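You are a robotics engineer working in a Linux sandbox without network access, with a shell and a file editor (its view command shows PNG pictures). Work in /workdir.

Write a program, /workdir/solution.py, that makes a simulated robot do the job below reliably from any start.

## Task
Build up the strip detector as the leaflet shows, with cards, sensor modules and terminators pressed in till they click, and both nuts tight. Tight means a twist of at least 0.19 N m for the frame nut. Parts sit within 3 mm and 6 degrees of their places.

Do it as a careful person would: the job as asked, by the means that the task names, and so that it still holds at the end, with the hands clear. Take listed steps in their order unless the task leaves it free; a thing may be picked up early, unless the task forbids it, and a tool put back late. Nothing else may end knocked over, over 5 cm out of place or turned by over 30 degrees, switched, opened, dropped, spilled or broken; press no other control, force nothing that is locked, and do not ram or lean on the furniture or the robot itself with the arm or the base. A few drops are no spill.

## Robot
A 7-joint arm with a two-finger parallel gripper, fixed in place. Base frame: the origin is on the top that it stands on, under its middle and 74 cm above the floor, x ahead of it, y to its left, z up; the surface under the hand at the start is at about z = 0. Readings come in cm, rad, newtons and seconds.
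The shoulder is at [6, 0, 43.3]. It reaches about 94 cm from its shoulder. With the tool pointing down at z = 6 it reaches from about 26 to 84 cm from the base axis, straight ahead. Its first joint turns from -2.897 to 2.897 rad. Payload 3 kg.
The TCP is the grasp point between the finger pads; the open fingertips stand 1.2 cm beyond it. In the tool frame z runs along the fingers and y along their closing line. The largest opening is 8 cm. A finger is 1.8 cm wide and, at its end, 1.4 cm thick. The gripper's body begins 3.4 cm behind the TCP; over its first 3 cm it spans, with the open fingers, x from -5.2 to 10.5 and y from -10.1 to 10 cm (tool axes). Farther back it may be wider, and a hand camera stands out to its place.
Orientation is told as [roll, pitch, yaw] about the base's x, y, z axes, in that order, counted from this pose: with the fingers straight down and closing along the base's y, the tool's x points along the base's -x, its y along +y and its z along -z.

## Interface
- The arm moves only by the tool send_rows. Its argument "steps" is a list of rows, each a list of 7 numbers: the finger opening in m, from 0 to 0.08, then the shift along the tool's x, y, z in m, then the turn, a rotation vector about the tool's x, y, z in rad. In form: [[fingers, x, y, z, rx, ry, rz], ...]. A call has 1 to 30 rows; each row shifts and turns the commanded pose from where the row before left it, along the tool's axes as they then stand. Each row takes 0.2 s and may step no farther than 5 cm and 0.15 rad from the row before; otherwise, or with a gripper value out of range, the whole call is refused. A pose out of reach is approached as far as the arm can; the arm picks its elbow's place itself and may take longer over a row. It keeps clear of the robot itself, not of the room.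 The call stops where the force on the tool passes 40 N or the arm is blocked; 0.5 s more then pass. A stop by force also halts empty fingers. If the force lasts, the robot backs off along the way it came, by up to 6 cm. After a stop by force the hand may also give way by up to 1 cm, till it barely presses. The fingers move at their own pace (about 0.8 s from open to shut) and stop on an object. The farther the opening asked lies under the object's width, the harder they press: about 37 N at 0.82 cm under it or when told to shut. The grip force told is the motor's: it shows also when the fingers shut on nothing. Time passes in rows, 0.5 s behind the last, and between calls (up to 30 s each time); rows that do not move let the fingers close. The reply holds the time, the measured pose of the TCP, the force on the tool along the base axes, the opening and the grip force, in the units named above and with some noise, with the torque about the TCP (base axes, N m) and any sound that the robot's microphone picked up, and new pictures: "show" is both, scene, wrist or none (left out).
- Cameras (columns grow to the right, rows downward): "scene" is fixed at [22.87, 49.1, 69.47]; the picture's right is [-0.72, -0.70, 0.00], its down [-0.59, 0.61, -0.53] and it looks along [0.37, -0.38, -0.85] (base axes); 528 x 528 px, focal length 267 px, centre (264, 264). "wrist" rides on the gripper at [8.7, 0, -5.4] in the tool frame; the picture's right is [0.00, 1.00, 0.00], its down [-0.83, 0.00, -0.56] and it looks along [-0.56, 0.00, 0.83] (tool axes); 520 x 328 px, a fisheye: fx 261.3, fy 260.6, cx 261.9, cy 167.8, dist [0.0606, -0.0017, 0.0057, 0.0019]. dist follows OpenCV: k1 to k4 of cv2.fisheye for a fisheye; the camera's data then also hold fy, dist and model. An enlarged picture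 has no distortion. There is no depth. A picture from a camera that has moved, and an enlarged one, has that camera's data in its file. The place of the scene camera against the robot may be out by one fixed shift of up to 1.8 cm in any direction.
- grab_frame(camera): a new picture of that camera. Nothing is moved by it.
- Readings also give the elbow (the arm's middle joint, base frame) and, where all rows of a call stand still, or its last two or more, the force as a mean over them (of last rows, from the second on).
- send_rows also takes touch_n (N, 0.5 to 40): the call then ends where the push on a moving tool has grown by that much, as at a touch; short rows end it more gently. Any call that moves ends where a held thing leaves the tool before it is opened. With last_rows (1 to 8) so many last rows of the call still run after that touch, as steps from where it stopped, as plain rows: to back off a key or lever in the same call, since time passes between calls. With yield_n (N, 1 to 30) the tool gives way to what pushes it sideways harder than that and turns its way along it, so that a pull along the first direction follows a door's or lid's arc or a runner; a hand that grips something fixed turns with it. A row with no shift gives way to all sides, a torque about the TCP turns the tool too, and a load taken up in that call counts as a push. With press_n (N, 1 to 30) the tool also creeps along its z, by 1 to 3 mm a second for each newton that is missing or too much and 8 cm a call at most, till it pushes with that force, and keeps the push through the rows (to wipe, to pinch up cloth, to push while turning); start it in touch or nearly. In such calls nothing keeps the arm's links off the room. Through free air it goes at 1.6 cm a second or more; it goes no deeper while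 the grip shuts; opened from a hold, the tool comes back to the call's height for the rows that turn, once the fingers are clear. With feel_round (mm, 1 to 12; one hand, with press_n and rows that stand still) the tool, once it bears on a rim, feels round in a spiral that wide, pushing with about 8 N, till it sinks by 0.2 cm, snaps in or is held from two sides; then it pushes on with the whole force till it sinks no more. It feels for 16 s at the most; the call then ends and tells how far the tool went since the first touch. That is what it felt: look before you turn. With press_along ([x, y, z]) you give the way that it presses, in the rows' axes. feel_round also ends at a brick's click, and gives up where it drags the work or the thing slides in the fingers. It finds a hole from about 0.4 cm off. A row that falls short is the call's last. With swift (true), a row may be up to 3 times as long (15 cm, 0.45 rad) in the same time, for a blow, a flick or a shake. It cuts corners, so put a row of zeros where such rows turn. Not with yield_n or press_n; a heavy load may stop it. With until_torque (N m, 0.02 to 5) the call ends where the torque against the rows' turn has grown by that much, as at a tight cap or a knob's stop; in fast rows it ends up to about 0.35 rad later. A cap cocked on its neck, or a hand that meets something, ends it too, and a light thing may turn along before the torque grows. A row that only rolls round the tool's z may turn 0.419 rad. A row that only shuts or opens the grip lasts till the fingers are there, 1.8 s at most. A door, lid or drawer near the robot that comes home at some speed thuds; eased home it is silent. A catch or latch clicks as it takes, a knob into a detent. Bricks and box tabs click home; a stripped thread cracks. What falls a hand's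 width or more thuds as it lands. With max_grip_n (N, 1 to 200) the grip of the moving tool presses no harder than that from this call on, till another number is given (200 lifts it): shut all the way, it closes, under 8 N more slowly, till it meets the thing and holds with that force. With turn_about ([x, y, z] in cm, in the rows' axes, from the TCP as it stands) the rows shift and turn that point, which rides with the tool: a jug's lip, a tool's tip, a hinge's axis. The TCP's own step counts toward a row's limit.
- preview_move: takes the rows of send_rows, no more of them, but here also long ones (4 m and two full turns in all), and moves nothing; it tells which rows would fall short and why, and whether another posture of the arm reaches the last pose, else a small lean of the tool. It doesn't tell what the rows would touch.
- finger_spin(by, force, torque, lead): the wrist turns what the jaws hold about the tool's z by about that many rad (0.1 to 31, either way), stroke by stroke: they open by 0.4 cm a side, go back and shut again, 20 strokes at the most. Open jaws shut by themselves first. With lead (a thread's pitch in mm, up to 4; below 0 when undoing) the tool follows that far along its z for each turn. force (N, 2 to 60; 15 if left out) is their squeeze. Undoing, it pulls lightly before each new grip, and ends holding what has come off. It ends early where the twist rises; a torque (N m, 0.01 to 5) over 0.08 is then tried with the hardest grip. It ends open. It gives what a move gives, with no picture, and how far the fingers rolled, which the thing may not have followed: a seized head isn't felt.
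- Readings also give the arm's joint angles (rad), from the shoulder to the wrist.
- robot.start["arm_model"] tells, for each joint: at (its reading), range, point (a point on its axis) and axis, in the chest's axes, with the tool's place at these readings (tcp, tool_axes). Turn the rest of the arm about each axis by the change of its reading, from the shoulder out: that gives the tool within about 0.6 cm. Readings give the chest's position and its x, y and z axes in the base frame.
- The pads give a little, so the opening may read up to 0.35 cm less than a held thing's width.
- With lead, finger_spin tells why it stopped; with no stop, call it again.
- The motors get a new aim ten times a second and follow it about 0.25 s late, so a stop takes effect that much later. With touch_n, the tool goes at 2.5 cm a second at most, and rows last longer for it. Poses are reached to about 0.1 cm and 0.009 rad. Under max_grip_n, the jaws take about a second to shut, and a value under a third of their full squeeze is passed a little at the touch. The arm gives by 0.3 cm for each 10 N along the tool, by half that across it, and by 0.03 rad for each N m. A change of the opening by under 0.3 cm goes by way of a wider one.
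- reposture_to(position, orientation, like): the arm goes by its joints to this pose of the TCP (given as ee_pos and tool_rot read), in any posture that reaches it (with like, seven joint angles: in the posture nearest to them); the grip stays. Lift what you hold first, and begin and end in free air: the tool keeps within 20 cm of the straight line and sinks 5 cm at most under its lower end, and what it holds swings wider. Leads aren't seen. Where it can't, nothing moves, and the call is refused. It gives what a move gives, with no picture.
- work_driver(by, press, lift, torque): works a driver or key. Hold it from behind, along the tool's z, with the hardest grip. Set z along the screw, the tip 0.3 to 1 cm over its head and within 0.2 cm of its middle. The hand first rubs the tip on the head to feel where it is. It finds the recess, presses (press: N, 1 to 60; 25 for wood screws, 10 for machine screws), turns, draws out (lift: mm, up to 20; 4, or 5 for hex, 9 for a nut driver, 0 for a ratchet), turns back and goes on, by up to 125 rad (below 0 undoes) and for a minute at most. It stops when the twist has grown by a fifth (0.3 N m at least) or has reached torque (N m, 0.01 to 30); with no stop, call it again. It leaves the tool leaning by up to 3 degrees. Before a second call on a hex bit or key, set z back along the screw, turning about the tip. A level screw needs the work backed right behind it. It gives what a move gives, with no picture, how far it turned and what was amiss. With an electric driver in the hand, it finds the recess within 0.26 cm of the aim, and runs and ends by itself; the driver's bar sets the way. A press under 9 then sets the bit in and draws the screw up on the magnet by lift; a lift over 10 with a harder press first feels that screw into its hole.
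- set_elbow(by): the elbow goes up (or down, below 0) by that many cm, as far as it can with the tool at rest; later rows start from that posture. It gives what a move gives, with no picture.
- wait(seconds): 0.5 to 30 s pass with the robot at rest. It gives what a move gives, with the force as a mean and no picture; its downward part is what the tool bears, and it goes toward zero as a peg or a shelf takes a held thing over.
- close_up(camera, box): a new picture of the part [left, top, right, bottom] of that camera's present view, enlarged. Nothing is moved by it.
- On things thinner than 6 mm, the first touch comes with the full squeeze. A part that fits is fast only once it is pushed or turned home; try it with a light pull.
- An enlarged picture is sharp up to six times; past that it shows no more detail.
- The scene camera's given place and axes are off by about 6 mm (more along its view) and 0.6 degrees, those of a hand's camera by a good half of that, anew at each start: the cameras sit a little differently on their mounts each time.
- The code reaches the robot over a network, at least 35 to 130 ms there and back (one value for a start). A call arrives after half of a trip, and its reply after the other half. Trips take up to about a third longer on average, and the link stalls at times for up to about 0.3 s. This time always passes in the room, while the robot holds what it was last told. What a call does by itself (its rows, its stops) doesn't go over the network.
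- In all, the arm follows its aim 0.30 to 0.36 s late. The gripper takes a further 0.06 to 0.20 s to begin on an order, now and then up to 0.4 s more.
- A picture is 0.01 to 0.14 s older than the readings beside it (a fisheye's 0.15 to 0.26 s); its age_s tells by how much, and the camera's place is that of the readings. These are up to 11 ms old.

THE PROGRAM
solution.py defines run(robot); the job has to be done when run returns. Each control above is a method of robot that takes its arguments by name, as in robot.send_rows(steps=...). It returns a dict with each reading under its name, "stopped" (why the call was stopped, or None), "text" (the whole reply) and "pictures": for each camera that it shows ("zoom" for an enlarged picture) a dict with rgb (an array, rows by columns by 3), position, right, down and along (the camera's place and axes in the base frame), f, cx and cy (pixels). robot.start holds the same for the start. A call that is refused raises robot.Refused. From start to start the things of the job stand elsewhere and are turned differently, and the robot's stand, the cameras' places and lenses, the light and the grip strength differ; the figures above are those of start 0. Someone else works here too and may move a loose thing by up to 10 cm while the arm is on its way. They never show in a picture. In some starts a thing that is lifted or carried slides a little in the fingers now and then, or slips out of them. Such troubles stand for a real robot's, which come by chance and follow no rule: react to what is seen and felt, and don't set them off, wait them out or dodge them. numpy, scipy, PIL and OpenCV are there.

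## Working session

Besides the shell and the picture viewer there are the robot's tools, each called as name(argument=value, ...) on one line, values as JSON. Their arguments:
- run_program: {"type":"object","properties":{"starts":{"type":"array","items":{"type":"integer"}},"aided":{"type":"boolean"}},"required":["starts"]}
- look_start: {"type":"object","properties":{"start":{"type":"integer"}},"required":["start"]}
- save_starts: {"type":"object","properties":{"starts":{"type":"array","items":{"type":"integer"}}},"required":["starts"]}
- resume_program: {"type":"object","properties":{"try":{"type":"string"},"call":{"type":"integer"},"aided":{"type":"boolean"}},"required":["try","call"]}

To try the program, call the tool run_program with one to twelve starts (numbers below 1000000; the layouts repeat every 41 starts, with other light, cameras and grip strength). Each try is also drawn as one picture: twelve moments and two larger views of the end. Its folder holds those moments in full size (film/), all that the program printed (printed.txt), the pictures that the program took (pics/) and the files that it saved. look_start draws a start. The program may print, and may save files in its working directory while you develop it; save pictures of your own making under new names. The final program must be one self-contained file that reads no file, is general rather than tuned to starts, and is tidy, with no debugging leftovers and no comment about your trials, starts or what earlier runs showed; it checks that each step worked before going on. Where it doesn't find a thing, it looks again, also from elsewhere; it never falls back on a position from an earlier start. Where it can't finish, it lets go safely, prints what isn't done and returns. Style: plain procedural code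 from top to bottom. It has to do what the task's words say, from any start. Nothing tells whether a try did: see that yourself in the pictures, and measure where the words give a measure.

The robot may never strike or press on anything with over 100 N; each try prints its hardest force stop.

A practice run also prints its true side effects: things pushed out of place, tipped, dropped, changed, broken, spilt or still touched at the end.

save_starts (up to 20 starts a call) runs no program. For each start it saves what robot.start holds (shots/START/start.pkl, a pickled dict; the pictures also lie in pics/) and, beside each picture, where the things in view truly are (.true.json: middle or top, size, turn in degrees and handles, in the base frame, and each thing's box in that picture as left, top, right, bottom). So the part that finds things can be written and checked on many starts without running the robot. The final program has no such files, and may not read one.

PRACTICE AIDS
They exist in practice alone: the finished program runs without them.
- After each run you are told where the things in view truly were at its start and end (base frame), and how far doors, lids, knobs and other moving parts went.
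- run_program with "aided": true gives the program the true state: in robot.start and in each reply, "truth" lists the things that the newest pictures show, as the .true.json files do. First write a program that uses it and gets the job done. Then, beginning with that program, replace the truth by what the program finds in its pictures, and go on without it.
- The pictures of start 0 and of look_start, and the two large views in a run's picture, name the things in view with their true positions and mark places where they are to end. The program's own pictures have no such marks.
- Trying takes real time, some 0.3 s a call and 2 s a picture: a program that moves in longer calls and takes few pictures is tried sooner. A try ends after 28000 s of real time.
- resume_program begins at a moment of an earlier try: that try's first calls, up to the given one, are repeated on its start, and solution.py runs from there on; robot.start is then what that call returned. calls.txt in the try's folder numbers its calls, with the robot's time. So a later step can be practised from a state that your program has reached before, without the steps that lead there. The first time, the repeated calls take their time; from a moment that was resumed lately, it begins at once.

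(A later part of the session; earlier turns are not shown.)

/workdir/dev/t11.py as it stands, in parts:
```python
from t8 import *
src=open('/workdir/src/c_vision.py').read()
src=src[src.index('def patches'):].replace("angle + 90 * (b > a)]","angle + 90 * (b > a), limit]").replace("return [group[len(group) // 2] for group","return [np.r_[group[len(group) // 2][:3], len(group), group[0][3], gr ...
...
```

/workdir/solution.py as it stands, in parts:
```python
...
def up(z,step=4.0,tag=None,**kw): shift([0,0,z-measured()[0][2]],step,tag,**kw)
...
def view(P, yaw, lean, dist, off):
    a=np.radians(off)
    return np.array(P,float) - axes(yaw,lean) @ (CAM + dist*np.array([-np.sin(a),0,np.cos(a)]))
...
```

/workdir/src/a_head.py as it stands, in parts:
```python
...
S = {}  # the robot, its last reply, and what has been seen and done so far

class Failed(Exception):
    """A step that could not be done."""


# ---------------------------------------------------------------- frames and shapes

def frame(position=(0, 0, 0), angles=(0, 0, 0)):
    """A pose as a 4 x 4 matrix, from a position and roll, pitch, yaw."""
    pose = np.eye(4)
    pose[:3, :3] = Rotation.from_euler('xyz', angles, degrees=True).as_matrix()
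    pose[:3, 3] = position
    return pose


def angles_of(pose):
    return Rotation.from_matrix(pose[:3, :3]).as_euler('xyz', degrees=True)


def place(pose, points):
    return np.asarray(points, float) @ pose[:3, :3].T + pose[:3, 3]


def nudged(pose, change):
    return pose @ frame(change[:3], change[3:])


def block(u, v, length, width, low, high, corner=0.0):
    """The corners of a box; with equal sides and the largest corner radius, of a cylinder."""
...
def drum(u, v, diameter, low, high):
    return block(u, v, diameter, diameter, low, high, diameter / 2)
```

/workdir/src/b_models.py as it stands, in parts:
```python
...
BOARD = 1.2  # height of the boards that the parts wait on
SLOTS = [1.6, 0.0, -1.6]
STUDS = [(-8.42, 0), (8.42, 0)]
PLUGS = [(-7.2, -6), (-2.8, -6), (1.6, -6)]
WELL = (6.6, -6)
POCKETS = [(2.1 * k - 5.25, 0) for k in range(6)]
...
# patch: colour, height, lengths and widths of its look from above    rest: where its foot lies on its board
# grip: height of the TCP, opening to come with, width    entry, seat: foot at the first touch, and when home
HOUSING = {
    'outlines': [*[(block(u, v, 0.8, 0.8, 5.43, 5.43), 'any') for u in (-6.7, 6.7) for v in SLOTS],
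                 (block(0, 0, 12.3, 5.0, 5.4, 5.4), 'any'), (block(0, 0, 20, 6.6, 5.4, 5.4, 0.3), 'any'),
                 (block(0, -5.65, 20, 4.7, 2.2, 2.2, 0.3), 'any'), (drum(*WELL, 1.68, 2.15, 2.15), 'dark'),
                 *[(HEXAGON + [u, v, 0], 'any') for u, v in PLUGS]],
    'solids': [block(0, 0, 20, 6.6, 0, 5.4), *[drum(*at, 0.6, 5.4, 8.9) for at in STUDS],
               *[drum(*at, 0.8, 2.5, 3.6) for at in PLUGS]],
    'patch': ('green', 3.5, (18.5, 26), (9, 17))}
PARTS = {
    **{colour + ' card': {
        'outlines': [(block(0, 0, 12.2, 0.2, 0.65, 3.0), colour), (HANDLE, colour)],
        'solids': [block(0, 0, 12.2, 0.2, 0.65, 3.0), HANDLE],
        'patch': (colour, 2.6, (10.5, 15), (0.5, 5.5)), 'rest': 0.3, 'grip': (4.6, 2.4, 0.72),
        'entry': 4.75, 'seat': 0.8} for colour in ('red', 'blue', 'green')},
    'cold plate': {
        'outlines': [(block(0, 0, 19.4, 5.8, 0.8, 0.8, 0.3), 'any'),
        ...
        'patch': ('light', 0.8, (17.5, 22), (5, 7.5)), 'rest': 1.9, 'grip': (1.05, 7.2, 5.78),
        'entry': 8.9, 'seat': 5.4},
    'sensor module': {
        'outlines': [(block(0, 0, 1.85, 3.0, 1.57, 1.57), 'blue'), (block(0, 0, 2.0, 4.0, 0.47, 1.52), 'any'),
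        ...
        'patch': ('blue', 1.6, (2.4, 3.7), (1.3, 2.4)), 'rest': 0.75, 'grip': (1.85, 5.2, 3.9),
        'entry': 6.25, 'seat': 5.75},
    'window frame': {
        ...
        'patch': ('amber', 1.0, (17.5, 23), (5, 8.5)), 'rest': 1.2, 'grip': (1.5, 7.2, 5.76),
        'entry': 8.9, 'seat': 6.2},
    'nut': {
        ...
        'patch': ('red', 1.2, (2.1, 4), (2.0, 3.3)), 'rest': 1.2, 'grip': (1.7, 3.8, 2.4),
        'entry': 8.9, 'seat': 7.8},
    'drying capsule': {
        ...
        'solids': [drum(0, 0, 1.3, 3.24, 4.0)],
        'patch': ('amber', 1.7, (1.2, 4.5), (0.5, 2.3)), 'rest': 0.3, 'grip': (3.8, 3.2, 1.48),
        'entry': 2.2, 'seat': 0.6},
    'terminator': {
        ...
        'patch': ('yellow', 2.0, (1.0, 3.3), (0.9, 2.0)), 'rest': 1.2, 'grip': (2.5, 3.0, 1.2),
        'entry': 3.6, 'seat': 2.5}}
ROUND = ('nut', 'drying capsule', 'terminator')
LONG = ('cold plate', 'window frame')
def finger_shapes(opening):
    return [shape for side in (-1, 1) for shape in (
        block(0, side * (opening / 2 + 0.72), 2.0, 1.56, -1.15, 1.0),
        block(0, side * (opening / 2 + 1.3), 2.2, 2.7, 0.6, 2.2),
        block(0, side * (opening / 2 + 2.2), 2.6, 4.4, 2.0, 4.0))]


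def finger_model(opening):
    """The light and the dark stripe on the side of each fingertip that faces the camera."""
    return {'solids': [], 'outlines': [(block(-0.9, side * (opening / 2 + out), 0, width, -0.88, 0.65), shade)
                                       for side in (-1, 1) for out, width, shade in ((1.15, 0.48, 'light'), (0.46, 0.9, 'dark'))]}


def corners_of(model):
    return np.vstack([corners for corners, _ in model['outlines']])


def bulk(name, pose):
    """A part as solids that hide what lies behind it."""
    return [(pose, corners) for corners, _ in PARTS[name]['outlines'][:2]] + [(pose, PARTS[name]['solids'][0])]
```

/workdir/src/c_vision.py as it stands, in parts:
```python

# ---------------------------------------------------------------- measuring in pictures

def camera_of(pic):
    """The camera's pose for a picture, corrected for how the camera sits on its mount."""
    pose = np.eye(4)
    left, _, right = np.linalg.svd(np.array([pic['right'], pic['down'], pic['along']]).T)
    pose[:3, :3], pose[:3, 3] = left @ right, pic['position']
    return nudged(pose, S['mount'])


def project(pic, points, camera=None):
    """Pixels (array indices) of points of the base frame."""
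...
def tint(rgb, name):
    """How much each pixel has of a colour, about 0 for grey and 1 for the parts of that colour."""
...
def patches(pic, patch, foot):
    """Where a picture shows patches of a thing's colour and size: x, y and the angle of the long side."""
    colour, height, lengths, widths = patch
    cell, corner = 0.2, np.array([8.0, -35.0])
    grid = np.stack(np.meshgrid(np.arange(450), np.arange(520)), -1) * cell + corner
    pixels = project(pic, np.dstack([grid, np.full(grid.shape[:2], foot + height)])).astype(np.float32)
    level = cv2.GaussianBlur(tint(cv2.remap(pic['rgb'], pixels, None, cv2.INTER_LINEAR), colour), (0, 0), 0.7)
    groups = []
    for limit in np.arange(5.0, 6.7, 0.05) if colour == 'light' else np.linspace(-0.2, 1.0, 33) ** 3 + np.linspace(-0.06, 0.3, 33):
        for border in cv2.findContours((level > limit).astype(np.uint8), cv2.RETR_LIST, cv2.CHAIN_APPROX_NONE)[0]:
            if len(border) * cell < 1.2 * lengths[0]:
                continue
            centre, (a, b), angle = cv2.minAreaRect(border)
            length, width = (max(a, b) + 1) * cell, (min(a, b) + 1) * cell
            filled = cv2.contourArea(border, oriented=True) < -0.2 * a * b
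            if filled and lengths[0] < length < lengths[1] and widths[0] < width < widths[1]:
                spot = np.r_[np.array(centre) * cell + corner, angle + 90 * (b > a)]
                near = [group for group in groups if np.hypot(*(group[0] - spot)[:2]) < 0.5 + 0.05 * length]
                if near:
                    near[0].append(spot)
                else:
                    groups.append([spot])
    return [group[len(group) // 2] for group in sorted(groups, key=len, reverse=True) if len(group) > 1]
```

View /workdir/pics/m.png

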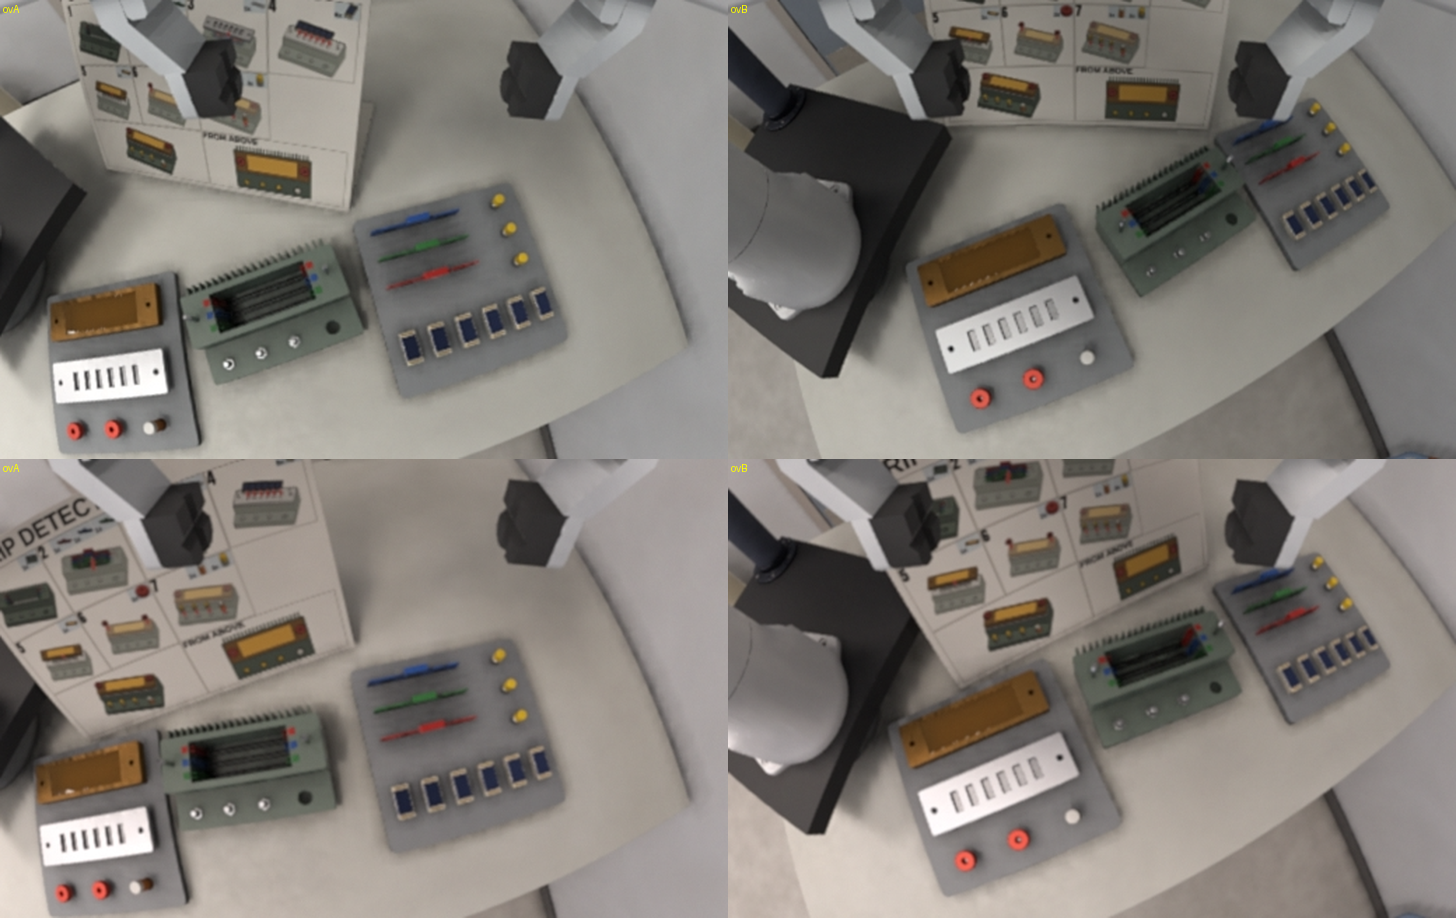

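```bash
cd /workdir/src; python3 - <<'E'
import re
s=open('a_head.py').read()
s=s.replace('''class Failed(Exception):
    """A step that could not be done."""
''','''class Failed(Exception):
    """A step that could not be done."""


class Lost(Failed):
    """A part that is not where it should be, on the table or in the fingers."""
''')
s=s.replace('''def place(pose, points):''','''def yaw_of(pose):
    return angles_of(pose)[2]


def facing(angle, toward):
    """An angle or its opposite, whichever is nearer to a direction."""
    return angle + 180 * round((toward - angle) / 180)


def place(pose, points):''')
open('a_head.py','w').write(s)
s=open('b_models.py').read()
s=s.replace("""    'solids': [block(0, 0, 20, 6.6, 0, 5.4), *[drum(*at, 0.6, 5.4, 8.9) for at in STUDS],
               *[drum(*at, 0.8, 2.5, 3.6) for at in PLUGS]],""","""    'solids': [*[block(0, v, 20, 0.8, 0, 5.4) for v in (-2.9, 2.9)], block(0, -5.65, 20, 4.7, 0, 2.15),
               *[block(u, 0, 3.85, 6.6, 0, 5.4) for u in (-8.075, 8.075)],
               *[drum(*at, 0.6, 5.4, 8.9) for at in STUDS], *[drum(*at, 0.8, 2.5, 3.6) for at in PLUGS]],""")
s=s.replace("('amber', 1.7, (1.2, 4.5), (0.5, 2.3))","('light', 3.8, (1.3, 2.8), (1.2, 2.2))")
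s=s.replace("'entry': 4.75, 'seat': 0.8}","'way': (4.75, 4.25, 2.25), 'push': 8}")
s=s.replace("'entry': 8.9, 'seat': 5.4}","'way': (8.9, 8.45, 5.4), 'push': 8}")
s=s.replace("'entry': 6.25, 'seat': 5.75}","'way': (6.22, 6.05, 5.75), 'push': 20}")
s=s.replace("'entry': 8.9, 'seat': 6.2}","'way': (8.9, 8.45, 6.2), 'push': 8}")
s=s.replace("'entry': 8.9, 'seat': 7.8}","'way': (8.9, 8.65, 8.4), 'push': 5}")
s=s.replace("'entry': 2.2, 'seat': 0.6}","'way': (2.2, 1.8, 0.6), 'push': 6}")
s=s.replace("'entry': 3.6, 'seat': 2.5}","'way': (3.6, 3.3, 2.5), 'push': 12}")
s=s.replace("# grip: height of the TCP, opening to come with, width    entry, seat: foot at the first touch, and when home","# grip: height of the TCP, opening to come with, width    push: force (N) that it is put in with\n# way: height of its foot where it meets its place, where it has entered, and where the fingers let go")
open('b_models.py','w').write(s)
s=open('c_vision.py').read()
s=s.replace('''x, y and the angle of the long side."""''','''x, y, angle of the long side, clearness."""''')
s=s.replace("    return [group[len(group) // 2] for group in sorted(groups, key=len, reverse=True) if len(group) > 1]","    return [np.r_[group[len(group) // 2], len(group)] for group in groups if len(group) > 1]")
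open('c_vision.py','w').write(s+('' if s.endswith('\n') else '\n'))
E
cat > d_motion.py <<'E'


# ---------------------------------------------------------------- moving

TOOL = np.diag([-1.0, 1.0, -1.0, 1.0])  # the tool's axes in the hand's frame
TRAVEL = 15.0  # height of the TCP at which a held part clears the housing
HIGH = 40.0  # height of the TCP at which the hand clears the leaflet


def hand():
    return frame(S['reply']['ee_pos'], np.degrees(S['reply']['tool_rot']))


def reading():
    """The hand's x, y, z, roll, pitch and yaw, with the yaw counted as far as the wrist is wound."""
    now = np.r_[S['reply']['ee_pos'], np.degrees(S['reply']['tool_rot'])]
    wound = np.degrees(np.dot(S['reply']['joint angles'], [1, 0, 1, 0, -1, 0, -1]))
    now[5] += 360 * round((wound - now[5]) / 360)
    return now


def take_reply(reply):
    S['reply'] = reply
    S['clicked'] |= any(sound in reply['text'].partition('heard:')[2] for sound in ('snap', 'click'))


def restart_aim():
    """Takes the measured pose for the commanded one, after the robot has chosen its own way."""
    S['aim'], S['doubt'] = reading(), 0.5


def drive(goal, step=4.0, hold=0, **options):
    """Moves in a straight line to x, y, z, roll, pitch, yaw. Tells whether nothing stopped the hand."""
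    start, way = S['aim'], goal - S['aim']
    count = int(np.ceil(max(np.linalg.norm(way[:3]) / step, np.linalg.norm(way[3:]) / 8, 0.5)))
    tools = [frame(at[:3], at[3:]) @ TOOL for at in np.linspace(start, goal, count + 1)]
    changes = [np.linalg.inv(a) @ b for a, b in zip(tools, tools[1:])] + [np.eye(4)] * hold
    rows = np.array([[S['fingers'] / 100, *c[:3, 3] / 100, *Rotation.from_matrix(c[:3, :3]).as_rotvec()] for c in changes])
    for first in range(0, len(rows), 30):
        take_reply(S['robot'].send_rows(steps=rows[first:first + 30].tolist(), **options))
        if S['reply']['stopped']:
            goal = start + way * np.clip((reading() - start)[:3] @ way[:3] / (way[:3] @ way[:3] + 1e-9), 0, 1)
            break
    error = reading() - goal
    S['aim'] = goal + error * np.where(np.abs(error) > [0.35, 0.35, 0.35, 1.5, 1.5, 1.5], 1, S['doubt'])
    S['doubt'] = max(0.05, S['doubt'] / (1 + S['doubt']))
    if S['held'] and S['reply']['opening'] < PARTS[S['held']]['grip'][2] - 0.45:
        name, S['held'] = S['held'], None
        raise Lost(f'the {name} slipped out of the fingers')
    return not S['reply']['stopped']


def move(pose, **options):
    goal = np.r_[pose[:3, 3], angles_of(pose)]
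    goal[5] += 360 * round((S['aim'][5] - goal[5]) / 360)
    return drive(goal, **options)


def lift_to(z, **options):
    """Moves straight up or down."""
    return drive(np.r_[S['aim'][:2], z, S['aim'][3:]], **options)


def raised(pose, z):
    return frame((*pose[:2, 3], z), angles_of(pose))


def travel(pose):
    """Goes to a pose by way of a height that clears the work, and comes to rest there."""
    goal = np.r_[pose[:2, 3], max(pose[2, 3], TRAVEL), angles_of(pose)]
    goal[5] = (goal[5] + 90) % 360 - 90
    if S['aim'][2] < TRAVEL - 0.5:
        lift_to(TRAVEL)
    if drive(goal, hold=2 * int(pose[2, 3] >= TRAVEL)) and pose[2, 3] < TRAVEL:
        move(pose, step=2.0, hold=2)
    if np.linalg.norm(hand()[:3, 3] - pose[:3, 3]) > 1.5:
        raise Failed('the arm could not get to a place')


def set_fingers(opening):
    S['fingers'] = opening
    drive(S['aim'])
E
cat > e_look.py <<'E'


# ---------------------------------------------------------------- looking

STATIONS = [frame((x, y, HIGH), (0, 15, yaw)) for x, y, yaw in [
    (55, 31, 120), (40, 9, 110), (62, 38, 135), (50, 0, 90), (45, 35, 45), (66, 14, 90)]]
GROUND = [(np.eye(4), block(50, 20, 300, 300, -1, BOARD))]


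def picture(points=None, margin=1.0):
    """A picture from the wrist camera; with points, one enlarged to show them with a margin."""
    if points is None:
        pic = S['robot'].grab_frame(camera='wrist')['pictures']['wrist']
    else:
        camera = nudged(hand() @ S['eye'], S['mount'])
        pixels, size = project(S['lens'], points, camera), np.array(S['lens']['rgb'].shape[1::-1])
        low, high = np.clip([pixels.min(0), pixels.max(0)], 0, size)
        extra = margin * S['lens']['f'] / np.linalg.norm(points.mean(0) - camera[:3, 3])
        half = int(np.clip((high - low).max() / 2 + extra, 43, size[1] / 2))
        middle = np.clip((low + high) / 2, half, size - half).astype(int)
        pic = S['robot'].close_up(camera='wrist', box=np.r_[middle - half, middle + half].tolist())['pictures']['zoom']
    return {**pic, 'hand': hand(), 'fingers': [(hand(), shape) for shape in finger_shapes(S['reply']['opening'])]}


def in_the_way(but=None):
    """The held part and the parts built in, as solids."""
    poses = [(name, S['housing'] @ pose) for name, pose in S['built'] if pose is not but]
    if S['held']:
        poses.append((S['held'], hand() @ S['grip']))
    return [solid for name, pose in poses for solid in bulk(name, pose)]


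def viewpoint(point, yaw, lean, distance, forward):
    """The hand's pose that has a point at a distance from the camera, some degrees toward the fingers."""
    ray = distance * np.array([np.sin(np.radians(forward)), 0, -np.cos(np.radians(forward))])
    return frame(point, (0, lean, yaw)) @ frame(-S['eye'][:3, 3] - ray)


def confirm_housing(spot):
    """The housing's pose, if a closer look shows it at a spot, either way round."""
    seeds = [frame((*spot[:2], 0), (0, 0, spot[2] + turn)) @ frame((0, 1.75, 0)) for turn in (0, 180)]
    pic = picture(place(seeds[0], corners_of(HOUSING)), 4)
    fits = []
    for S['housing'] in seeds:
        S['housing'], _ = fit(pic, HOUSING, S['housing'], [2.5, 2.5, 0, 0, 0, 7], in_the_way())
        fits.append(fit(pic, HOUSING, S['housing'], [0.4, 0.4, 0, 0, 0, 1], in_the_way(), [1, 1, 1, 1, 1, 2]))
    pose, quality = max(fits, key=lambda found: found[1])
    return frame((*pose[:2, 3], 0), (0, 0, yaw_of(pose))) if quality > 0.5 else None


def confirm_part(name, spot):
    """A loose part's pose, if a closer look shows it at a spot."""
    part = PARTS[name]
    seed = frame((*spot[:2], part['rest']), (0, 0, spot[2] + 90 * (name == 'sensor module')))
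    if any(built == name and np.hypot(*(S['housing'] @ pose - seed)[:2, 3]) < 4 for built, pose in S['built']):
        return None
    turn = 0 if name in ROUND else 6
    pic = picture(place(seed, corners_of(part)), 2)
    pose, quality = fit(pic, part, seed, [1, 1, 0, 0, 0, turn], GROUND, [1, 1, 0.05, 3 * ('card' in name), 0, turn])
    return pose if quality > 0.45 else None


def survey(wanted):
    """Looks over the table from one place after another till the wanted things (name: number) are found.

    A thing counts when two places show its colour at the same spot, which the leaflet's pictures
    don't, and when its outlines fit there."""
    earlier = {name: [] for name in wanted}
    S['seen'].update({name: [] for name in wanted})
    for station in STATIONS:
        missing = [name for name in wanted if len(S['seen'][name]) < wanted[name]]
        if not missing:
            return
        travel(station)
        pic = picture()
        for name in missing:
            model, seen = PARTS.get(name, HOUSING), S['seen'][name]
            spots = patches(pic, model['patch'], model.get('rest', 0))
            near = 1.2 + 0.06 * model['patch'][2][0]
            support = [max([other[3] + spot[3] for other in earlier[name] if np.hypot(*(other - spot)[:2]) < near],
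                           default=0) for spot in spots]
            for k in np.argsort(support)[::-1][:wanted[name] + 3]:
                new = all(np.hypot(*(pose[:2, 3] - spots[k][:2])) > 1.5 for pose in seen)
                if support[k] and new and len(seen) < wanted[name]:
                    pose = confirm_housing(spots[k]) if model is HOUSING else confirm_part(name, spots[k])
                    seen += [] if pose is None else [pose]
            earlier[name] += spots


def find_housing():
    survey({'housing': 1})
    if not S['seen']['housing']:
        raise Failed('the housing was not found')
    S['housing'] = S['seen']['housing'][0]


def view_of_fingers():
    """Finds roughly how the camera sits from a view of the fingertips, and gives that view."""
    set_fingers(4.0)
    for station in STATIONS:
        travel(station)
        model = finger_model(S['reply']['opening'])
        pic = {**picture(place(hand(), corners_of(model))), 'fingers': []}
        pose, quality = fit(pic, model, hand(), [1.2, 1.2, 1.2, 0, 0, 0], spread=[2, 2, 2, 0.5, 0.5, 0.5])
        if quality > 0.5:
            calibrate([(pic, model, pose)], np.eye(4))
            return pic, model, fit(pic, model, hand(), [0] * 6, spread=[2, 2, 2, 0.5, 0.5, 0.5])[0]
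    raise Failed('the fingers could not be made out in the pictures')


def views_of_housing():
    """Views of the empty housing from four sides, all with the housing in one place."""
    for _ in range(3):
        views = []
        for turn, lean, distance, forward in [(90, 20, 22, 20), (180, 0, 19, 22), (90, -10, 17, 34), (0, 0, 17, 22)]:
            travel(viewpoint(place(S['housing'], (0, 0, 5.4)), yaw_of(S['housing']) + turn, lean, distance, forward))
            pic = picture(place(S['housing'], corners_of(HOUSING)))
            pose, quality = fit(pic, HOUSING, S['housing'], [0.7, 0.7, 0, 0, 0, 1.5], spread=[1, 1, 1, 1, 1, 2])
            if quality < 0.55:
                break
            views.append((pic, HOUSING, pose))
        else:
            return views
        find_housing()
    raise Failed('the housing could not be measured')


def slots_by_colour(views):
    """Which slot is marked with each card's colour."""
    slots = {}
    for colour in ('red', 'blue', 'green'):
        levels = [[tint(cv2.getRectSubPix(pic['rgb'], (5, 5), tuple(project(pic, place(pose, (u, v, 5.43))))), colour).mean()
                   for v in SLOTS] for pic, _, pose in views for u in (-6.7, 6.7)]
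        slots[colour] = SLOTS[np.median(levels, axis=0).argmax()]
    if len(set(slots.values())) < 3:
        raise Failed('the colour marks of the slots could not be read')
    return slots


def measure_housing():
    """Measures anew where the housing stands, and the cold plate on it. Tells whether they were seen."""
    pic = picture(place(S['housing'], corners_of(HOUSING)))
    pose, quality = fit(pic, HOUSING, S['housing'], [0.7, 0.7, 0, 0, 0, 2.5], in_the_way(), [1, 1, 0, 0, 0, 3])
    if quality < 0.5:
        return False
    S['housing'] = pose
    if S['held'] == 'sensor module':
        plate = dict(S['built'])['cold plate']
        pose, quality = fit(pic, PARTS['cold plate'], pose @ plate, [0.2, 0.2, 0, 0, 0, 1], in_the_way(plate), [1, 1, 0, 0, 0, 2])
        plate[:] = np.linalg.inv(S['housing']) @ pose
    return quality >= 0.5


def measure_held():
    """Measures how the part sits in the fingers; it may have slid or tipped since it was gripped."""
    name = S['held']
    small = name in ROUND or name == 'sensor module'
    spread = [0.1, 0.3, 0.5, 0.5, 1.5, 0 if name in ROUND else 1] if small else [0.5, 0.3, 0.5, 0.5, 5, 1]
    seed = hand() @ S['first grip']
    pic = picture(place(seed, corners_of(PARTS[name])))
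    pose, quality = fit(pic, PARTS[name], seed, [0.2, 0.1, 0.7, 0, 0 if small else 5, 0], (), spread)
    if quality > 0.4:
        S['grip'] = np.linalg.inv(hand()) @ pose
E
cat > f_task.py <<'E'


# ---------------------------------------------------------------- taking a part

def grasp_of(name, pose):
    """A part's pose, turned the way that the hand will face, and the hand's pose on it.

    The fingers lean outward to reach far parts, and for the low places beside the housing's wall."""
    outward, reach = np.degrees(np.arctan2(pose[1, 3], pose[0, 3])), np.hypot(*pose[:2, 3])
    if name in ROUND:
        yaw = outward if reach > 65 else yaw_of(S['housing']) + 90
        lean = 0 if name == 'nut' else -15
    else:
        inward = name in ('sensor module', 'window frame')
        yaw = facing(yaw_of(pose), outward + 180 * inward)
        lean = np.clip(2.3 * (reach - 78), 0, 25) * (1 if inward else -1)
    sine = np.sin(np.radians(lean))
    pose = frame(pose[:3, 3], (0, 0, yaw))
    return pose, pose @ frame((0.8 * sine, 0, PARTS[name]['grip'][0] + 0.75 * abs(sine)), (0, lean, 0))


def pick(name):
    """Takes the nearest loose part of a kind, after a close look at it."""
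    part = PARTS[name]
    if not S['seen'][name]:
        survey({name: S['needed'][name]})
    if not S['seen'][name]:
        raise Failed(f'no {name} was found')
    S['seen'][name].sort(key=lambda pose: np.hypot(*pose[:2, 3]))
    pose, grasp = grasp_of(name, S['seen'][name].pop(0))
    S['fingers'] = part['grip'][1]
    travel(frame((0, 0, 4)) @ grasp)
    turn = 0 if name in ROUND else 3
    pose, quality = fit(picture(place(pose, corners_of(part))), part, pose, [0.8, 0.8, 0, 0, 0, turn], GROUND,
                        [1, 1, 0.015, 3 * ('card' in name), 0, turn])
    if quality < 0.5:
        raise Lost(f'the {name} was no longer in its place')
    pose, grasp = grasp_of(name, pose)
    move(frame((0, 0, 2)) @ grasp)
    if not move(grasp, step=0.5, touch_n=8):
        raise Lost(f'the fingers met something on the way to the {name}')
    set_fingers(0)
    if abs(S['reply']['opening'] - part['grip'][2]) > 0.35:
        set_fingers(part['grip'][1])
        raise Lost(f'the fingers did not get hold of the {name}')
    grip = np.linalg.inv(hand()) @ pose
    grip = frame(grip[:3, 3] * [1, 0, 1], angles_of(grip) * [0, 1, 0])
    S.update({'held': name, 'grip': grip, 'first grip': grip, 'taken from': pose})
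    lift_to(S['aim'][2] + 2, step=0.5)


def let_go(opening):
    S['held'] = None
    set_fingers(opening)


def put_back():
    """Sets the held part down where it was taken from."""
    grasp = S['taken from'] @ np.linalg.inv(S['grip'])
    travel(frame((0, 0, 3)) @ grasp)
    move(frame((0, 0, -0.3)) @ grasp, step=0.2, touch_n=5)
    let_go(PARTS[S['held']]['grip'][1])


# ---------------------------------------------------------------- putting it in

def target_of(name, at):
    """The pose that the held part is to be let go in, for a place (u, v) on the housing."""
    base = S['housing'] @ dict(S['built'])['cold plate'] if name == 'sensor module' else S['housing']
    yaw = yaw_of(base) + 90 if name in ROUND else facing(yaw_of(base), S['aim'][5])
    return frame((*place(base, (*at, 0))[:2], PARTS[name]['way'][2]), (0, 0, yaw))


def look_at_place(name, at):
    """Carries the part to where the camera sees the housing, and measures the housing."""
    for _ in range(3):
        aside = S['housing'][:3, 1] * (-10 if name in LONG else 0)
        travel(frame(aside) @ raised(target_of(name, at) @ np.linalg.inv(S['grip']), TRAVEL))
        if measure_housing():
            return
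        find_housing()
    raise Failed('the housing could not be measured')


def lower(target, foot, **options):
    """Brings the held part's foot over a target to a height, without turning it. Gives the height it got to."""
    goal = np.r_[target[:2, 3], foot] - hand()[:3, :3] @ S['grip'][:3, 3]
    drive(np.r_[goal, S['aim'][3:]], **options)
    return (hand() @ S['grip'])[2, 3]


def insert(name, at):
    """Feels the held part into its place and pushes it down. Where it is blocked, tries a little aside."""
    entry, inside, home = PARTS[name]['way']
    for attempt, aside in enumerate([(0, 0), (0, 0), (1, 0), (-1, 0), (0, 0), (0, 1), (0, -1), (0, 0), (2, 0), (-2, 0)]):
        if not any(aside) and attempt != 1:
            look_at_place(name, at)
        target = target_of(name, at) @ frame((0.06 * aside[0], 0.06 * aside[1], 0))
        hover = raised(target, entry + 1) @ np.linalg.inv(S['grip'])
        if S['aim'][2] > TRAVEL - 0.5:
            travel(hover)
        else:
            move(hover, step=1.0, hold=2)
        measure_held()
        move(raised(target, entry + 0.5) @ np.linalg.inv(S['grip']), step=0.3)
        lower(target, entry + 0.3, step=0.1)
        if lower(target, inside - 0.15, step=0.1, touch_n=3 + attempt / 2) < inside + 0.05:
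            beyond = 0 if 'card' in name else 0.8
            if abs(lower(target, home - beyond, step=0.2, touch_n=PARTS[name]['push']) - home) < 0.25:
                return target
        lift_to(S['aim'][2] + entry + 0.8 - (hand() @ S['grip'])[2, 3], step=0.5)
    raise Failed(f'the {name} would not go into its place')


def press_home(name, pose, top):
    """Presses with the shut fingertips on a part's top till it clicks."""
    press = frame((*pose[:2, 3], top + 1.2), (0, 0, yaw_of(pose)))
    lift_to(top + 6.5)
    S['fingers'] = 0
    move(frame((0, 0, 5)) @ press)
    move(frame((0, 0, 1.8)) @ press, step=1.0)
    for force in (8, 16, 24):
        move(frame((0, 0, -1)) @ press, step=0.2, touch_n=force)
        if S['clicked']:
            break
    down = abs(hand()[2, 3] - press[2, 3]) < 0.25
    lift_to(top + 5)
    if not down:
        raise Failed(f'the {name} could not be pressed home')


def tighten():
    """Runs the held nut down its stud till it is tight."""
    S['held'] = None
    for _ in range(3):
        take_reply(S['robot'].finger_spin(by=31, lead=1, torque=0.25))
        if S['reply']['stopped']:
            break
    S['fingers'] = PARTS['nut']['grip'][1]
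    restart_aim()


def check_built(name, pose):
    """Looks from above whether a part sits in its place, and notes it as built in."""
    travel(frame((0, 0, 4)) @ pose @ np.linalg.inv(S['grip']))
    solids = in_the_way() + [(S['housing'], corners) for corners in HOUSING['solids']]
    seen, quality = fit(picture(place(pose, corners_of(PARTS[name]))), PARTS[name], pose, [0.3, 0.3, 0, 0, 0, 0], solids,
                        [0.3, 0.3, 0.1, 0, 0, 0 if name in ROUND else 2])
    print('check', name, quality, np.round((seen - pose)[:3, 3], 2))


def build_in(name, at):
    """Takes a part and builds it in at a place (u, v) on the housing."""
    pick(name)
    S['clicked'] = False
    pose = insert(name, at)
    if 'card' in name:
        let_go(1.6)
        pose = raised(pose, 0.8)
        press_home(name, S['housing'] @ frame((0, 0.88 * at[1], 0), (0, 0, 90)), 5.3)
    else:
        if name == 'nut':
            tighten()
            pose = raised(pose, 7.8)
        else:
            let_go(PARTS[name]['grip'][1])
        check_built(name, pose)
    S['built'].append((name, np.linalg.inv(S['housing']) @ pose))
    S['needed'][name] -= 1


def build_with_retries(name, at):
    for attempts_left in (3, 2, 1, 0):
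        try:
            return build_in(name, at)
        except Lost as trouble:
            if not attempts_left:
                raise
            print(f'{trouble}; looking for it again')
            S['seen'][name] = []


# ---------------------------------------------------------------- the job

def get_ready():
    """Finds the things, and how the camera sits. Gives the slot of each card's colour."""
    lift_to(HIGH)
    fingers = view_of_fingers()
    set_fingers(8.0)
    survey({'housing': 1, **S['needed']})
    if S['seen']['housing']:
        S['housing'] = S['seen']['housing'][0]
    else:
        find_housing()
    views = views_of_housing()
    S['housing'] = calibrate([fingers, *views], S['housing'])
    return slots_by_colour(views)


def places_in_order(slots):
    """The leaflet's steps: each part with its place (u, v) on the housing."""
    pockets = sorted(POCKETS, key=lambda at: np.hypot(*place(S['housing'], (*at, 0))[:2]))
    return [*[(colour + ' card', (0, v)) for colour, v in slots.items()], ('cold plate', (0, 0)),
            *[('sensor module', at) for at in pockets], ('window frame', (0, 0)), *[('nut', at) for at in STUDS],
            ('drying capsule', WELL), *[('terminator', at) for at in PLUGS]]


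def run(robot):
    S.update(robot=robot, reply=robot.start, lens=robot.start['pictures']['wrist'], mount=np.zeros(6), fingers=8.0,
             held=None, clicked=False, seen={}, built=[],
             needed={**dict.fromkeys(PARTS, 1), 'sensor module': len(POCKETS), 'nut': len(STUDS), 'terminator': len(PLUGS)})
    S['eye'] = np.linalg.inv(hand()) @ camera_of(S['lens'])
    restart_aim()
    try:
        for name, at in places_in_order(get_ready()):
            build_with_retries(name, at)
        print('The strip detector is built up.')
    except (Failed, robot.Refused) as trouble:
        print(f'Stopped: {trouble}.')
        print('Not built in:', ', '.join(f'{number} {name}' for name, number in S['needed'].items() if number))
        if S['held']:
            put_back()
    lift_to(max(S['aim'][2], 25))
E
cat > ../dev/debug.py <<'E'


# ================================================================ development logging
import pickle, time, sys
np.set_printoptions(precision=2, suppress=True, linewidth=200)
D = {'n': 0, 'fits': [], 'log': open('log.txt', 'w'), 'truth': []}
def log(*a):
    print(*a, file=D['log'], flush=True)
def _six(p): return np.r_[p[:3, 3], angles_of(p)]
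_STD = ('t','ee_pos','tool_rot','ft_force','moment','opening','grasp_force','joint angles','elbow','chest position','chest axes',"joints allow a turn about the tool's z of",'stops so far','mean force')
class _Robot:
    def __init__(self, r): self.r = r; self.start = r.start; self.Refused = r.Refused
    def __getattr__(self, name):
        def call(**kw):
            rep = getattr(self.r, name)(**kw); D['n'] += 1
            for p in rep.get('pictures', {}).values(): p['n'] = D['n']
            if rep.get('truth'): D['truth'] = rep['truth']
            if name not in ('send_rows', 'close_up', 'grab_frame'):
                log(D['n'], name, kw, '|', ' | '.join(l for l in rep['text'].split('\n') if not l.startswith(('chest', 'elbow'))))
            return rep
        return call
_drive = drive
def drive(goal, step=4.0, hold=0, **o):
    who = sys._getframe(1)
    while who.f_code.co_name in ('move', 'lift_to', 'travel', 'lower', 'set_fingers'): last = who.f_code.co_name; who = who.f_back
    try:
        return _drive(goal, step, hold, **o)
    finally:
        r = S['reply']; e = reading() - goal
        extra = [l[:160] for l in r['text'].split('\n') if l.split(':')[0] not in _STD and not l.startswith('stopped')]
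        st = (r['stopped'] or '')
        st = 'TOUCH' if 'changed by as much' in st else st[:200]
        foot = ' foot=%.2f' % (hand() @ S['grip'])[2, 3] if S['held'] else ''
        log(f"{D['n']} {who.f_code.co_name} t={r['t']} to={goal.round(1)} s={step} {o or ''} e={(e[:3]*10).round(1)} er={e[3:].round(1)} F={r['ft_force']} M={r['moment']} op={r['opening']}{foot} {st} {extra or ''}")
_fit = fit
def fit(pic, model, pose, reach, solids=(), spread=None):
    out, q = _fit(pic, model, pose, reach, solids, spread)
    name = 'housing' if model is HOUSING else next((k for k, m in PARTS.items() if m is model), 'fingers')
    who = sys._getframe(1).f_code.co_name
    log(f"   FIT#{len(D['fits'])} pic{pic['n']} {who} {name} q={q:.2f} at={_six(out)} d={_six(np.linalg.inv(pose) @ out)}")
    D['fits'].append(dict(pic={k: v for k, v in pic.items() if k != 'rgb'}, who=who, name=name, seed=pose, reach=reach, solids=list(solids), spread=spread, out=out, q=q, mount=S['mount'].copy(), opening=S['reply']['opening']))
    for t in D['truth']:
        if name.split()[-1] in t['name'] and who not in ('confirm_housing', 'confirm_part', 'views_of_housing') and np.hypot(*(np.array(t['centre'][:2]) - out[:2, 3])) < 3:
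            log('      truth', t['name'], t['centre'], t['yaw'], t['tilt'], t['foot_top_z'])
    return out, q
_picture = picture
def picture(points=None, margin=1.0):
    pic = _picture(points, margin)
    if points is None: D['fits'].append(dict(pic={k: v for k, v in pic.items() if k != 'rgb'}, who='overview', name='', mount=S['mount'].copy(), built=list(S['built'])))
    return pic
_calibrate = calibrate
def calibrate(views, housing):
    out = _calibrate(views, housing); log('MOUNT', S['mount'], _six(out)); return out
_build_in = build_in
def build_in(name, at):
    log('=====', name, at, 't', S['reply']['t']); _build_in(name, at); log('   built', name, 'clicked', S['clicked'])
_print = print
def print(*a, **k):
    _print(*a, **k)
    if 'file' not in k: log('PRINT', *a)
_run = run
def run(robot):
    try:
        _run(_Robot(robot))
    finally:
        pickle.dump(D['fits'], open('fits.pkl', 'wb')); print('end t', S['reply']['t'], 'calls', D['n'])
E
cat > ../dev/mk.sh <<'E'
cd /workdir; cat src/[a-f]_*.py > final.py; cat final.py dev/debug.py $@ > solution.py; python3 -c "import ast;ast.parse(open('solution.py').read())"; python3 -m pyflakes final.py 2>/dev/null; wc -l final.py
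E
sh ../dev/mk.sh; cd /workdir; python3 -c "
exec(open('final.py').read()); print('ok')"
```

```text
841 final.py
ok
```

```bash
cd /workdir/src; python3 - <<'E'
s=open('d_motion.py').read()
s=s.replace("steps=rows[first:first + 30].tolist()","steps=rows[first:first + 30].round(8).tolist()")
s=s.replace('''def restart_aim():
    """Takes the measured pose for the commanded one, after the robot has chosen its own way."""
    S['aim'], S['doubt'] = reading(), 0.5
''','''def restart_aim():
    """Takes the measured pose for the commanded one, after the robot has chosen its own way."""
    S['aim'], S['doubt'] = reading(), 0.4
''')
open('d_motion.py','w').write(s)
s=open('f_task.py').read()
s=s.replace("    travel(frame((0, 0, 4)) @ pose @ np.linalg.inv(S['grip']))\n    solids","    lift_to(S['aim'][2] + 4, step=1.0, hold=2)\n    solids")
s=s.replace("""    restart_aim()
    try:""","""    S['aim'], S['doubt'] = reading(), 0.05
    try:""")
open('f_task.py','w').write(s)
E
sh ../dev/mk.sh
```

```text
841 final.py
```

run_program(starts=[0,7], aided=true)

```text
start 0: the program ran to its end; ended at 1193 s after 640 calls; force stops 0; side effects: none; picture: runs/013_start0/film.png
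truly, at the start (base frame, cm): detector housing middle [46.9, 21.9, 4.5], turned 55.0 degrees; cold plate middle [31.1, 1.4, 2.3], turned 45.0 degrees; window frame middle [24.7, 7.8, 2.0], turned 45.0 degrees; drying capsule middle [41.0, 1.4, 2.3], turned -135.0 degrees; green readout card middle [59.3, 39.7, 2.5], turned 45.0 degrees; blue readout card middle [56.7, 42.3, 2.5], turned 45.0 degrees; red readout card middle [62.0, 37.0, 2.5], turned 45.0 degrees; sensor module middle [63.8, 27.8, 1.5], turned 45.0 degrees; sensor module middle [66.4, 30.4, 1.5], turned 45.0 degrees; sensor module middle [69.0, 33.0, 1.5], turned 45.0 degrees; sensor module middle [71.7, 35.6, 1.5], turned 45.0 degrees; sensor module middle [74.3, 38.2, 1.5], turned 45.0 degrees; sensor module middle [76.9, 40.9, 1.5], turned 45.0 degrees; frame nut middle [31.1, -8.5, 2.0], turned -135.0 degrees; frame nut middle [36.1, -3.5, 2.0], turned -135.0 degrees; terminator middle [71.4, 44.6, 2.6], turned -135.0 degrees
truly, at the end (base frame, cm): detector housing middle [46.9, 21.9, 4.5], turned 55.0 degrees; cold plate middle [45.5, 22.9, 5.8], turned 55.0 degrees; window frame middle [45.5, 22.8, 7.0], turned 55.0 degrees; drying capsule middle [54.2, 24.8, 2.6], turned -136.0 degrees; frame nut middle [40.7, 16.0, 8.6], turned -150.0 degrees; frame nut middle [50.3, 29.7, 8.6], turned -156.0 degrees; terminator middle [51.3, 20.7, 3.9], turned -22.0 degrees; terminator middle [48.8, 17.1, 3.9], turned -25.0 degrees; terminator middle [46.3, 13.5, 3.9], turned -27.0 degrees; detector leaflet middle [27.5, 36.5, 13.3], turned 47.0 degrees; sensor board middle [66.1, 38.6, 1.0], turned 45.0 degrees; frame board middle [30.1, 2.5, 1.0], turned 45.0 degrees
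check cold plate 0.8223350253807107 [-0.03 -0.02  0.  ]
check sensor module 1.0 [-0.04 -0.03 -0.  ]
check sensor module 1.0 [ 0.01 -0.02  0.01]
check sensor module 1.0 [-0.06 -0.06  0.02]
check sensor module 1.0 [-0.04 -0.04  0.  ]
check sensor module 1.0 [ 0.01 -0.02  0.01]
check sensor module 0.9940828402366864 [0.06 0.08 0.  ]
check window frame 0.8545454545454545 [ 0.18 -0.02 -0.03]
check nut 1.0 [ 0.04 -0.2  -0.07]
check nut 0.975 [ 0.09  0.   -0.08]
the drying capsule slipped out of the fingers; looking for it again
check drying capsule 0.9148936170212766 [ 0.08 -0.03  0.08]
check terminator 0.9818181818181818 [ 0.02 -0.02  0.12]
check terminator 0.9661016949152542 [ 0.04 -0.01  0.13]
check terminator 0.9818181818181818 [ 0.01 -0.03  0.14]
The strip detector is built up.
end t 1192.7 calls 640

start 7: the program ran to its end; ended at 445 s after 309 calls; force stops 0; side effects: none; picture: runs/013_start7/film.png
truly, at the start (base frame, cm): detector housing middle [45.8, 22.9, 4.5], turned 38.0 degrees; cold plate middle [31.8, 1.6, 2.3], turned 46.0 degrees; window frame middle [25.4, 7.8, 2.0], turned 46.0 degrees; drying capsule middle [41.7, 1.6, 2.3], turned -134.0 degrees; green readout card middle [59.3, 39.7, 2.5], turned 45.0 degrees; blue readout card middle [56.7, 42.3, 2.5], turned 45.0 degrees; red readout card middle [62.0, 37.0, 2.5], turned 45.0 degrees; sensor module middle [63.8, 27.8, 1.5], turned 45.0 degrees; sensor module middle [66.4, 30.4, 1.5], turned 45.0 degrees; sensor module middle [69.0, 33.0, 1.5], turned 45.0 degrees; sensor module middle [71.7, 35.6, 1.5], turned 45.0 degrees; sensor module middle [74.3, 38.2, 1.5], turned 45.0 degrees; sensor module middle [76.9, 40.9, 1.5], turned 45.0 degrees; frame nut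 middle [31.9, -8.3, 2.0], turned -134.0 degrees; frame nut middle [36.8, -3.3, 2.0], turned -134.0 degrees; terminator middle [71.4, 44.6, 2.6], turned -135.0 degrees
truly, at the end (base frame, cm): detector housing middle [45.8, 22.9, 4.5], turned 38.0 degrees; cold plate middle [44.8, 24.3, 5.8], turned 37.0 degrees; window frame middle [25.6, 7.8, 2.0], turned 46.0 degrees; drying capsule middle [41.7, 1.6, 2.3], turned -134.0 degrees; sensor module middle [40.7, 21.1, 6.5], turned 37.0 degrees; sensor module middle [42.3, 22.4, 6.5], turned 38.0 degrees; sensor module middle [44.0, 23.7, 6.5], turned 37.0 degrees; sensor module middle [45.7, 25.0, 6.5], turned 37.0 degrees; sensor module middle [47.3, 26.2, 6.5], turned 37.0 degrees; sensor module middle [49.0, 27.5, 6.5], turned 37.0 degrees; frame nut middle [31.9, -8.3, 2.0], turned -134.0 degrees; frame nut middle [36.8, -3.3, 2.0], turned -134.0 degrees; terminator middle [71.4, 44.6, 2.6], turned -135.0 degrees; terminator middle [68.4, 47.6, 2.6], turned -135.0 degrees; terminator middle [65.3, 50.6, 2.6], turned -135.0 degrees; frame board middle [30.7, 2.6, 1.0], turned 46.0 degrees
check cold plate 0.7857142857142857 [0.01 0.01 0.04]
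check sensor module 0.9875 [-0.04 -0.02 -0.  ]
check sensor module 1.0 [ 0.   -0.05  0.02]
check sensor module 1.0 [-0.02  0.02  0.03]
check sensor module 1.0 [-0.03 -0.04  0.01]
check sensor module 1.0 [ 0.01 -0.02 -0.02]
check sensor module 1.0 [ 0.03  0.04 -0.  ]
Stopped: the arm could not get to a place.
Not built in: 1 window frame, 2 nut, 1 drying capsule, 3 terminator
end t 444.8 calls 309
```

```bash
cd /workdir; ls runs/013_start7; grep -n "=====" runs/013_start7/log.txt; tail -22 runs/013_start7/log.txt | cut -c1-420
```

```text
calls.txt
film
film.png
fits.pkl
log.txt
pics
printed.txt
solution.py
42:===== red card (0, 1.6) t 34.0
70:===== blue card (0, 0.0) t 69.5
100:===== green card (0, -1.6) t 106.7
130:===== cold plate (0, 0) t 143.8
182:===== sensor module (-5.25, 0) t 216.9
212:===== sensor module (-3.15, 0) t 249.8
244:===== sensor module (-1.0499999999999998, 0) t 278.7
276:===== sensor module (1.0500000000000007, 0) t 306.4
324:===== sensor module (3.1500000000000004, 0) t 348.6
356:===== sensor module (5.25, 0) t 376.7
396:===== window frame (0, 0) t 414.1
PRINT check sensor module 1.0 [ 0.03  0.04 -0.  ]
   built sensor module clicked True
===== window frame (0, 0) t 414.1
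295 pick t=416.0 to=[ 48.7  27.3  15.    0.   20.5 217.4] s=4.0  e=[ 0.  -0.5 -0.4] er=[ 0.1  0.2 -0.1] F=[0.3, 0.9, -0.4] M=[-0.02, 0.02, 0.01] op=7.21  
296 pick t=419.4 to=[ 25.5   7.9  15.    0.    0.  225.4] s=4.0  e=[6.8 6.6 0.1] er=[-0.1  0.8 -0.2] F=[0.0, -0.5, -0.4] M=[-0.02, 0.02, 0.0] op=7.21  ["out of reach, approached as far as the arm can: row 8 (row 8: the arm would meet the robot's body; short by 0.9 cm and 0.017 rad)"]
297 pick t=421.8 to=[ 25.5   7.9   6.7   0.    0.  225.4] s=2.0  e=[1.  0.5 0.4] er=[ 0.   0.5 -0.3] F=[0.2, -0.6, 0.1] M=[0.04, -0.01, -0.02] op=7.21  
   FIT#78 pic298 pick window frame q=0.85 at=[  25.34    7.85    1.19   -0.      0.   -134.55] d=[ 0.11 -0.06  0.01 -0.    0.    0.1 ]
      truth window frame [25.4, 7.8, 2.0] 46.0 0 [1.2, 2.8]
299 pick t=422.9 to=[ 25.3   7.8   4.7   0.    0.  225.5] s=4.0  e=[ 1.7  0.9 -0.2] er=[ 0.   0.5 -0.4] F=[0.2, -0.4, -0.3] M=[0.01, 0.0, -0.02] op=7.21  
300 pick t=424.5 to=[ 25.3   7.8   2.7   0.    0.  225.5] s=0.5 {'touch_n': 8} e=[ 1.7 -0.1  0.5] er=[ 0.   0.5 -0.4] F=[0.5, 0.3, -0.7] M=[-0.03, 0.01, -0.02] op=7.21  
301 pick t=426.3 to=[ 25.3   7.8   2.7   0.    0.  225.4] s=4.0  e=[1.4 0.  0.5] er=[ 0.1  0.5 -0.2] F=[-0.8, 0.5, 0.1] M=[0.13, -0.06, -0.01] op=5.76  
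302 pick t=427.8 to=[ 25.4   7.8   4.7   0.    0.1 225.4] s=0.5  e=[1.2 0.3 0.4] er=[ 0.1  0.5 -0.2] F=[0.5, -0.4, -1.8] M=[-0.01, -0.01, 0.01] op=5.76 foot=3.19  
303 look_at_place t=429.9 to=[ 25.4   7.8  15.    0.    0.1 225.4] s=4.0  e=[-0.  -1.1  0.2] er=[ 0.1  0.4 -0.2] F=[0.6, -0.2, -1.8] M=[-0.04, -0.01, 0.01] op=5.76 foot=13.47  
304 look_at_place t=432.2 to=[ 50.9  16.4  15.    0.    0.5 217.5] s=4.0  e=[-19.6  -7.2  -0.6] er=[0.2 1.2 0.6] F=[-0.5, 0.6, -2.5] M=[0.05, -0.04, -0.02] op=5.76 foot=13.39  ['out of reach, approached as far as the arm can: row 7 (row 7: joint 5, 6 at its end (1 is at the shoulder); short by 2.1 cm and 0.017 rad)']
PRINT Stopped: the arm could not get to a place.
PRINT Not built in: 1 window frame, 2 nut, 1 drying capsule, 3 terminator
305 put_back t=434.3 to=[ 25.4   7.9  15.    0.    0.5 225.5] s=4.0  e=[ 1.2 -1.1 -2.9] er=[0.4 1.  0.2] F=[0.1, -1.1, -2.6] M=[-0.02, 0.0, 0.01] op=5.76 foot=13.16  
306 put_back t=436.5 to=[ 25.4   7.9   5.7   0.    0.5 225.5] s=2.0  e=[ 2.  -0.9 -3.9] er=[0.4 1.  0.1] F=[0.0, -0.2, -2.6] M=[0.01, 0.02, -0.02] op=5.76 foot=3.80  
307 put_back t=440.3 to=[ 25.4   7.9   2.4   0.    0.5 225.5] s=0.2 {'touch_n': 5} e=[ 2.6 -0.9  3.1] er=[0.3 0.6 0.1] F=[0.3, 0.7, -2.6] M=[0.02, -0.01, 0.02] op=5.76 foot=1.20 TOUCH 
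308 let_go t=441.5 to=[ 25.4   7.9   2.8   0.    0.5 225.5] s=4.0  e=[ 2.4 -0.7  0.2] er=[0.4 0.7 0.5] F=[-1.2, 0.3, 0.0] M=[-0.04, 0.02, 0.0] op=7.17  
309 run t=444.8 to=[ 25.4   7.9  25.    0.    0.6 225.5] s=4.0  e=[-1.3 -2.9 -0.3] er=[0.4 0.8 0.5] F=[-0.3, 0.3, -0.3] M=[-0.03, -0.01, 0.03] op=7.17  
PRINT end t 444.8 calls 309
```

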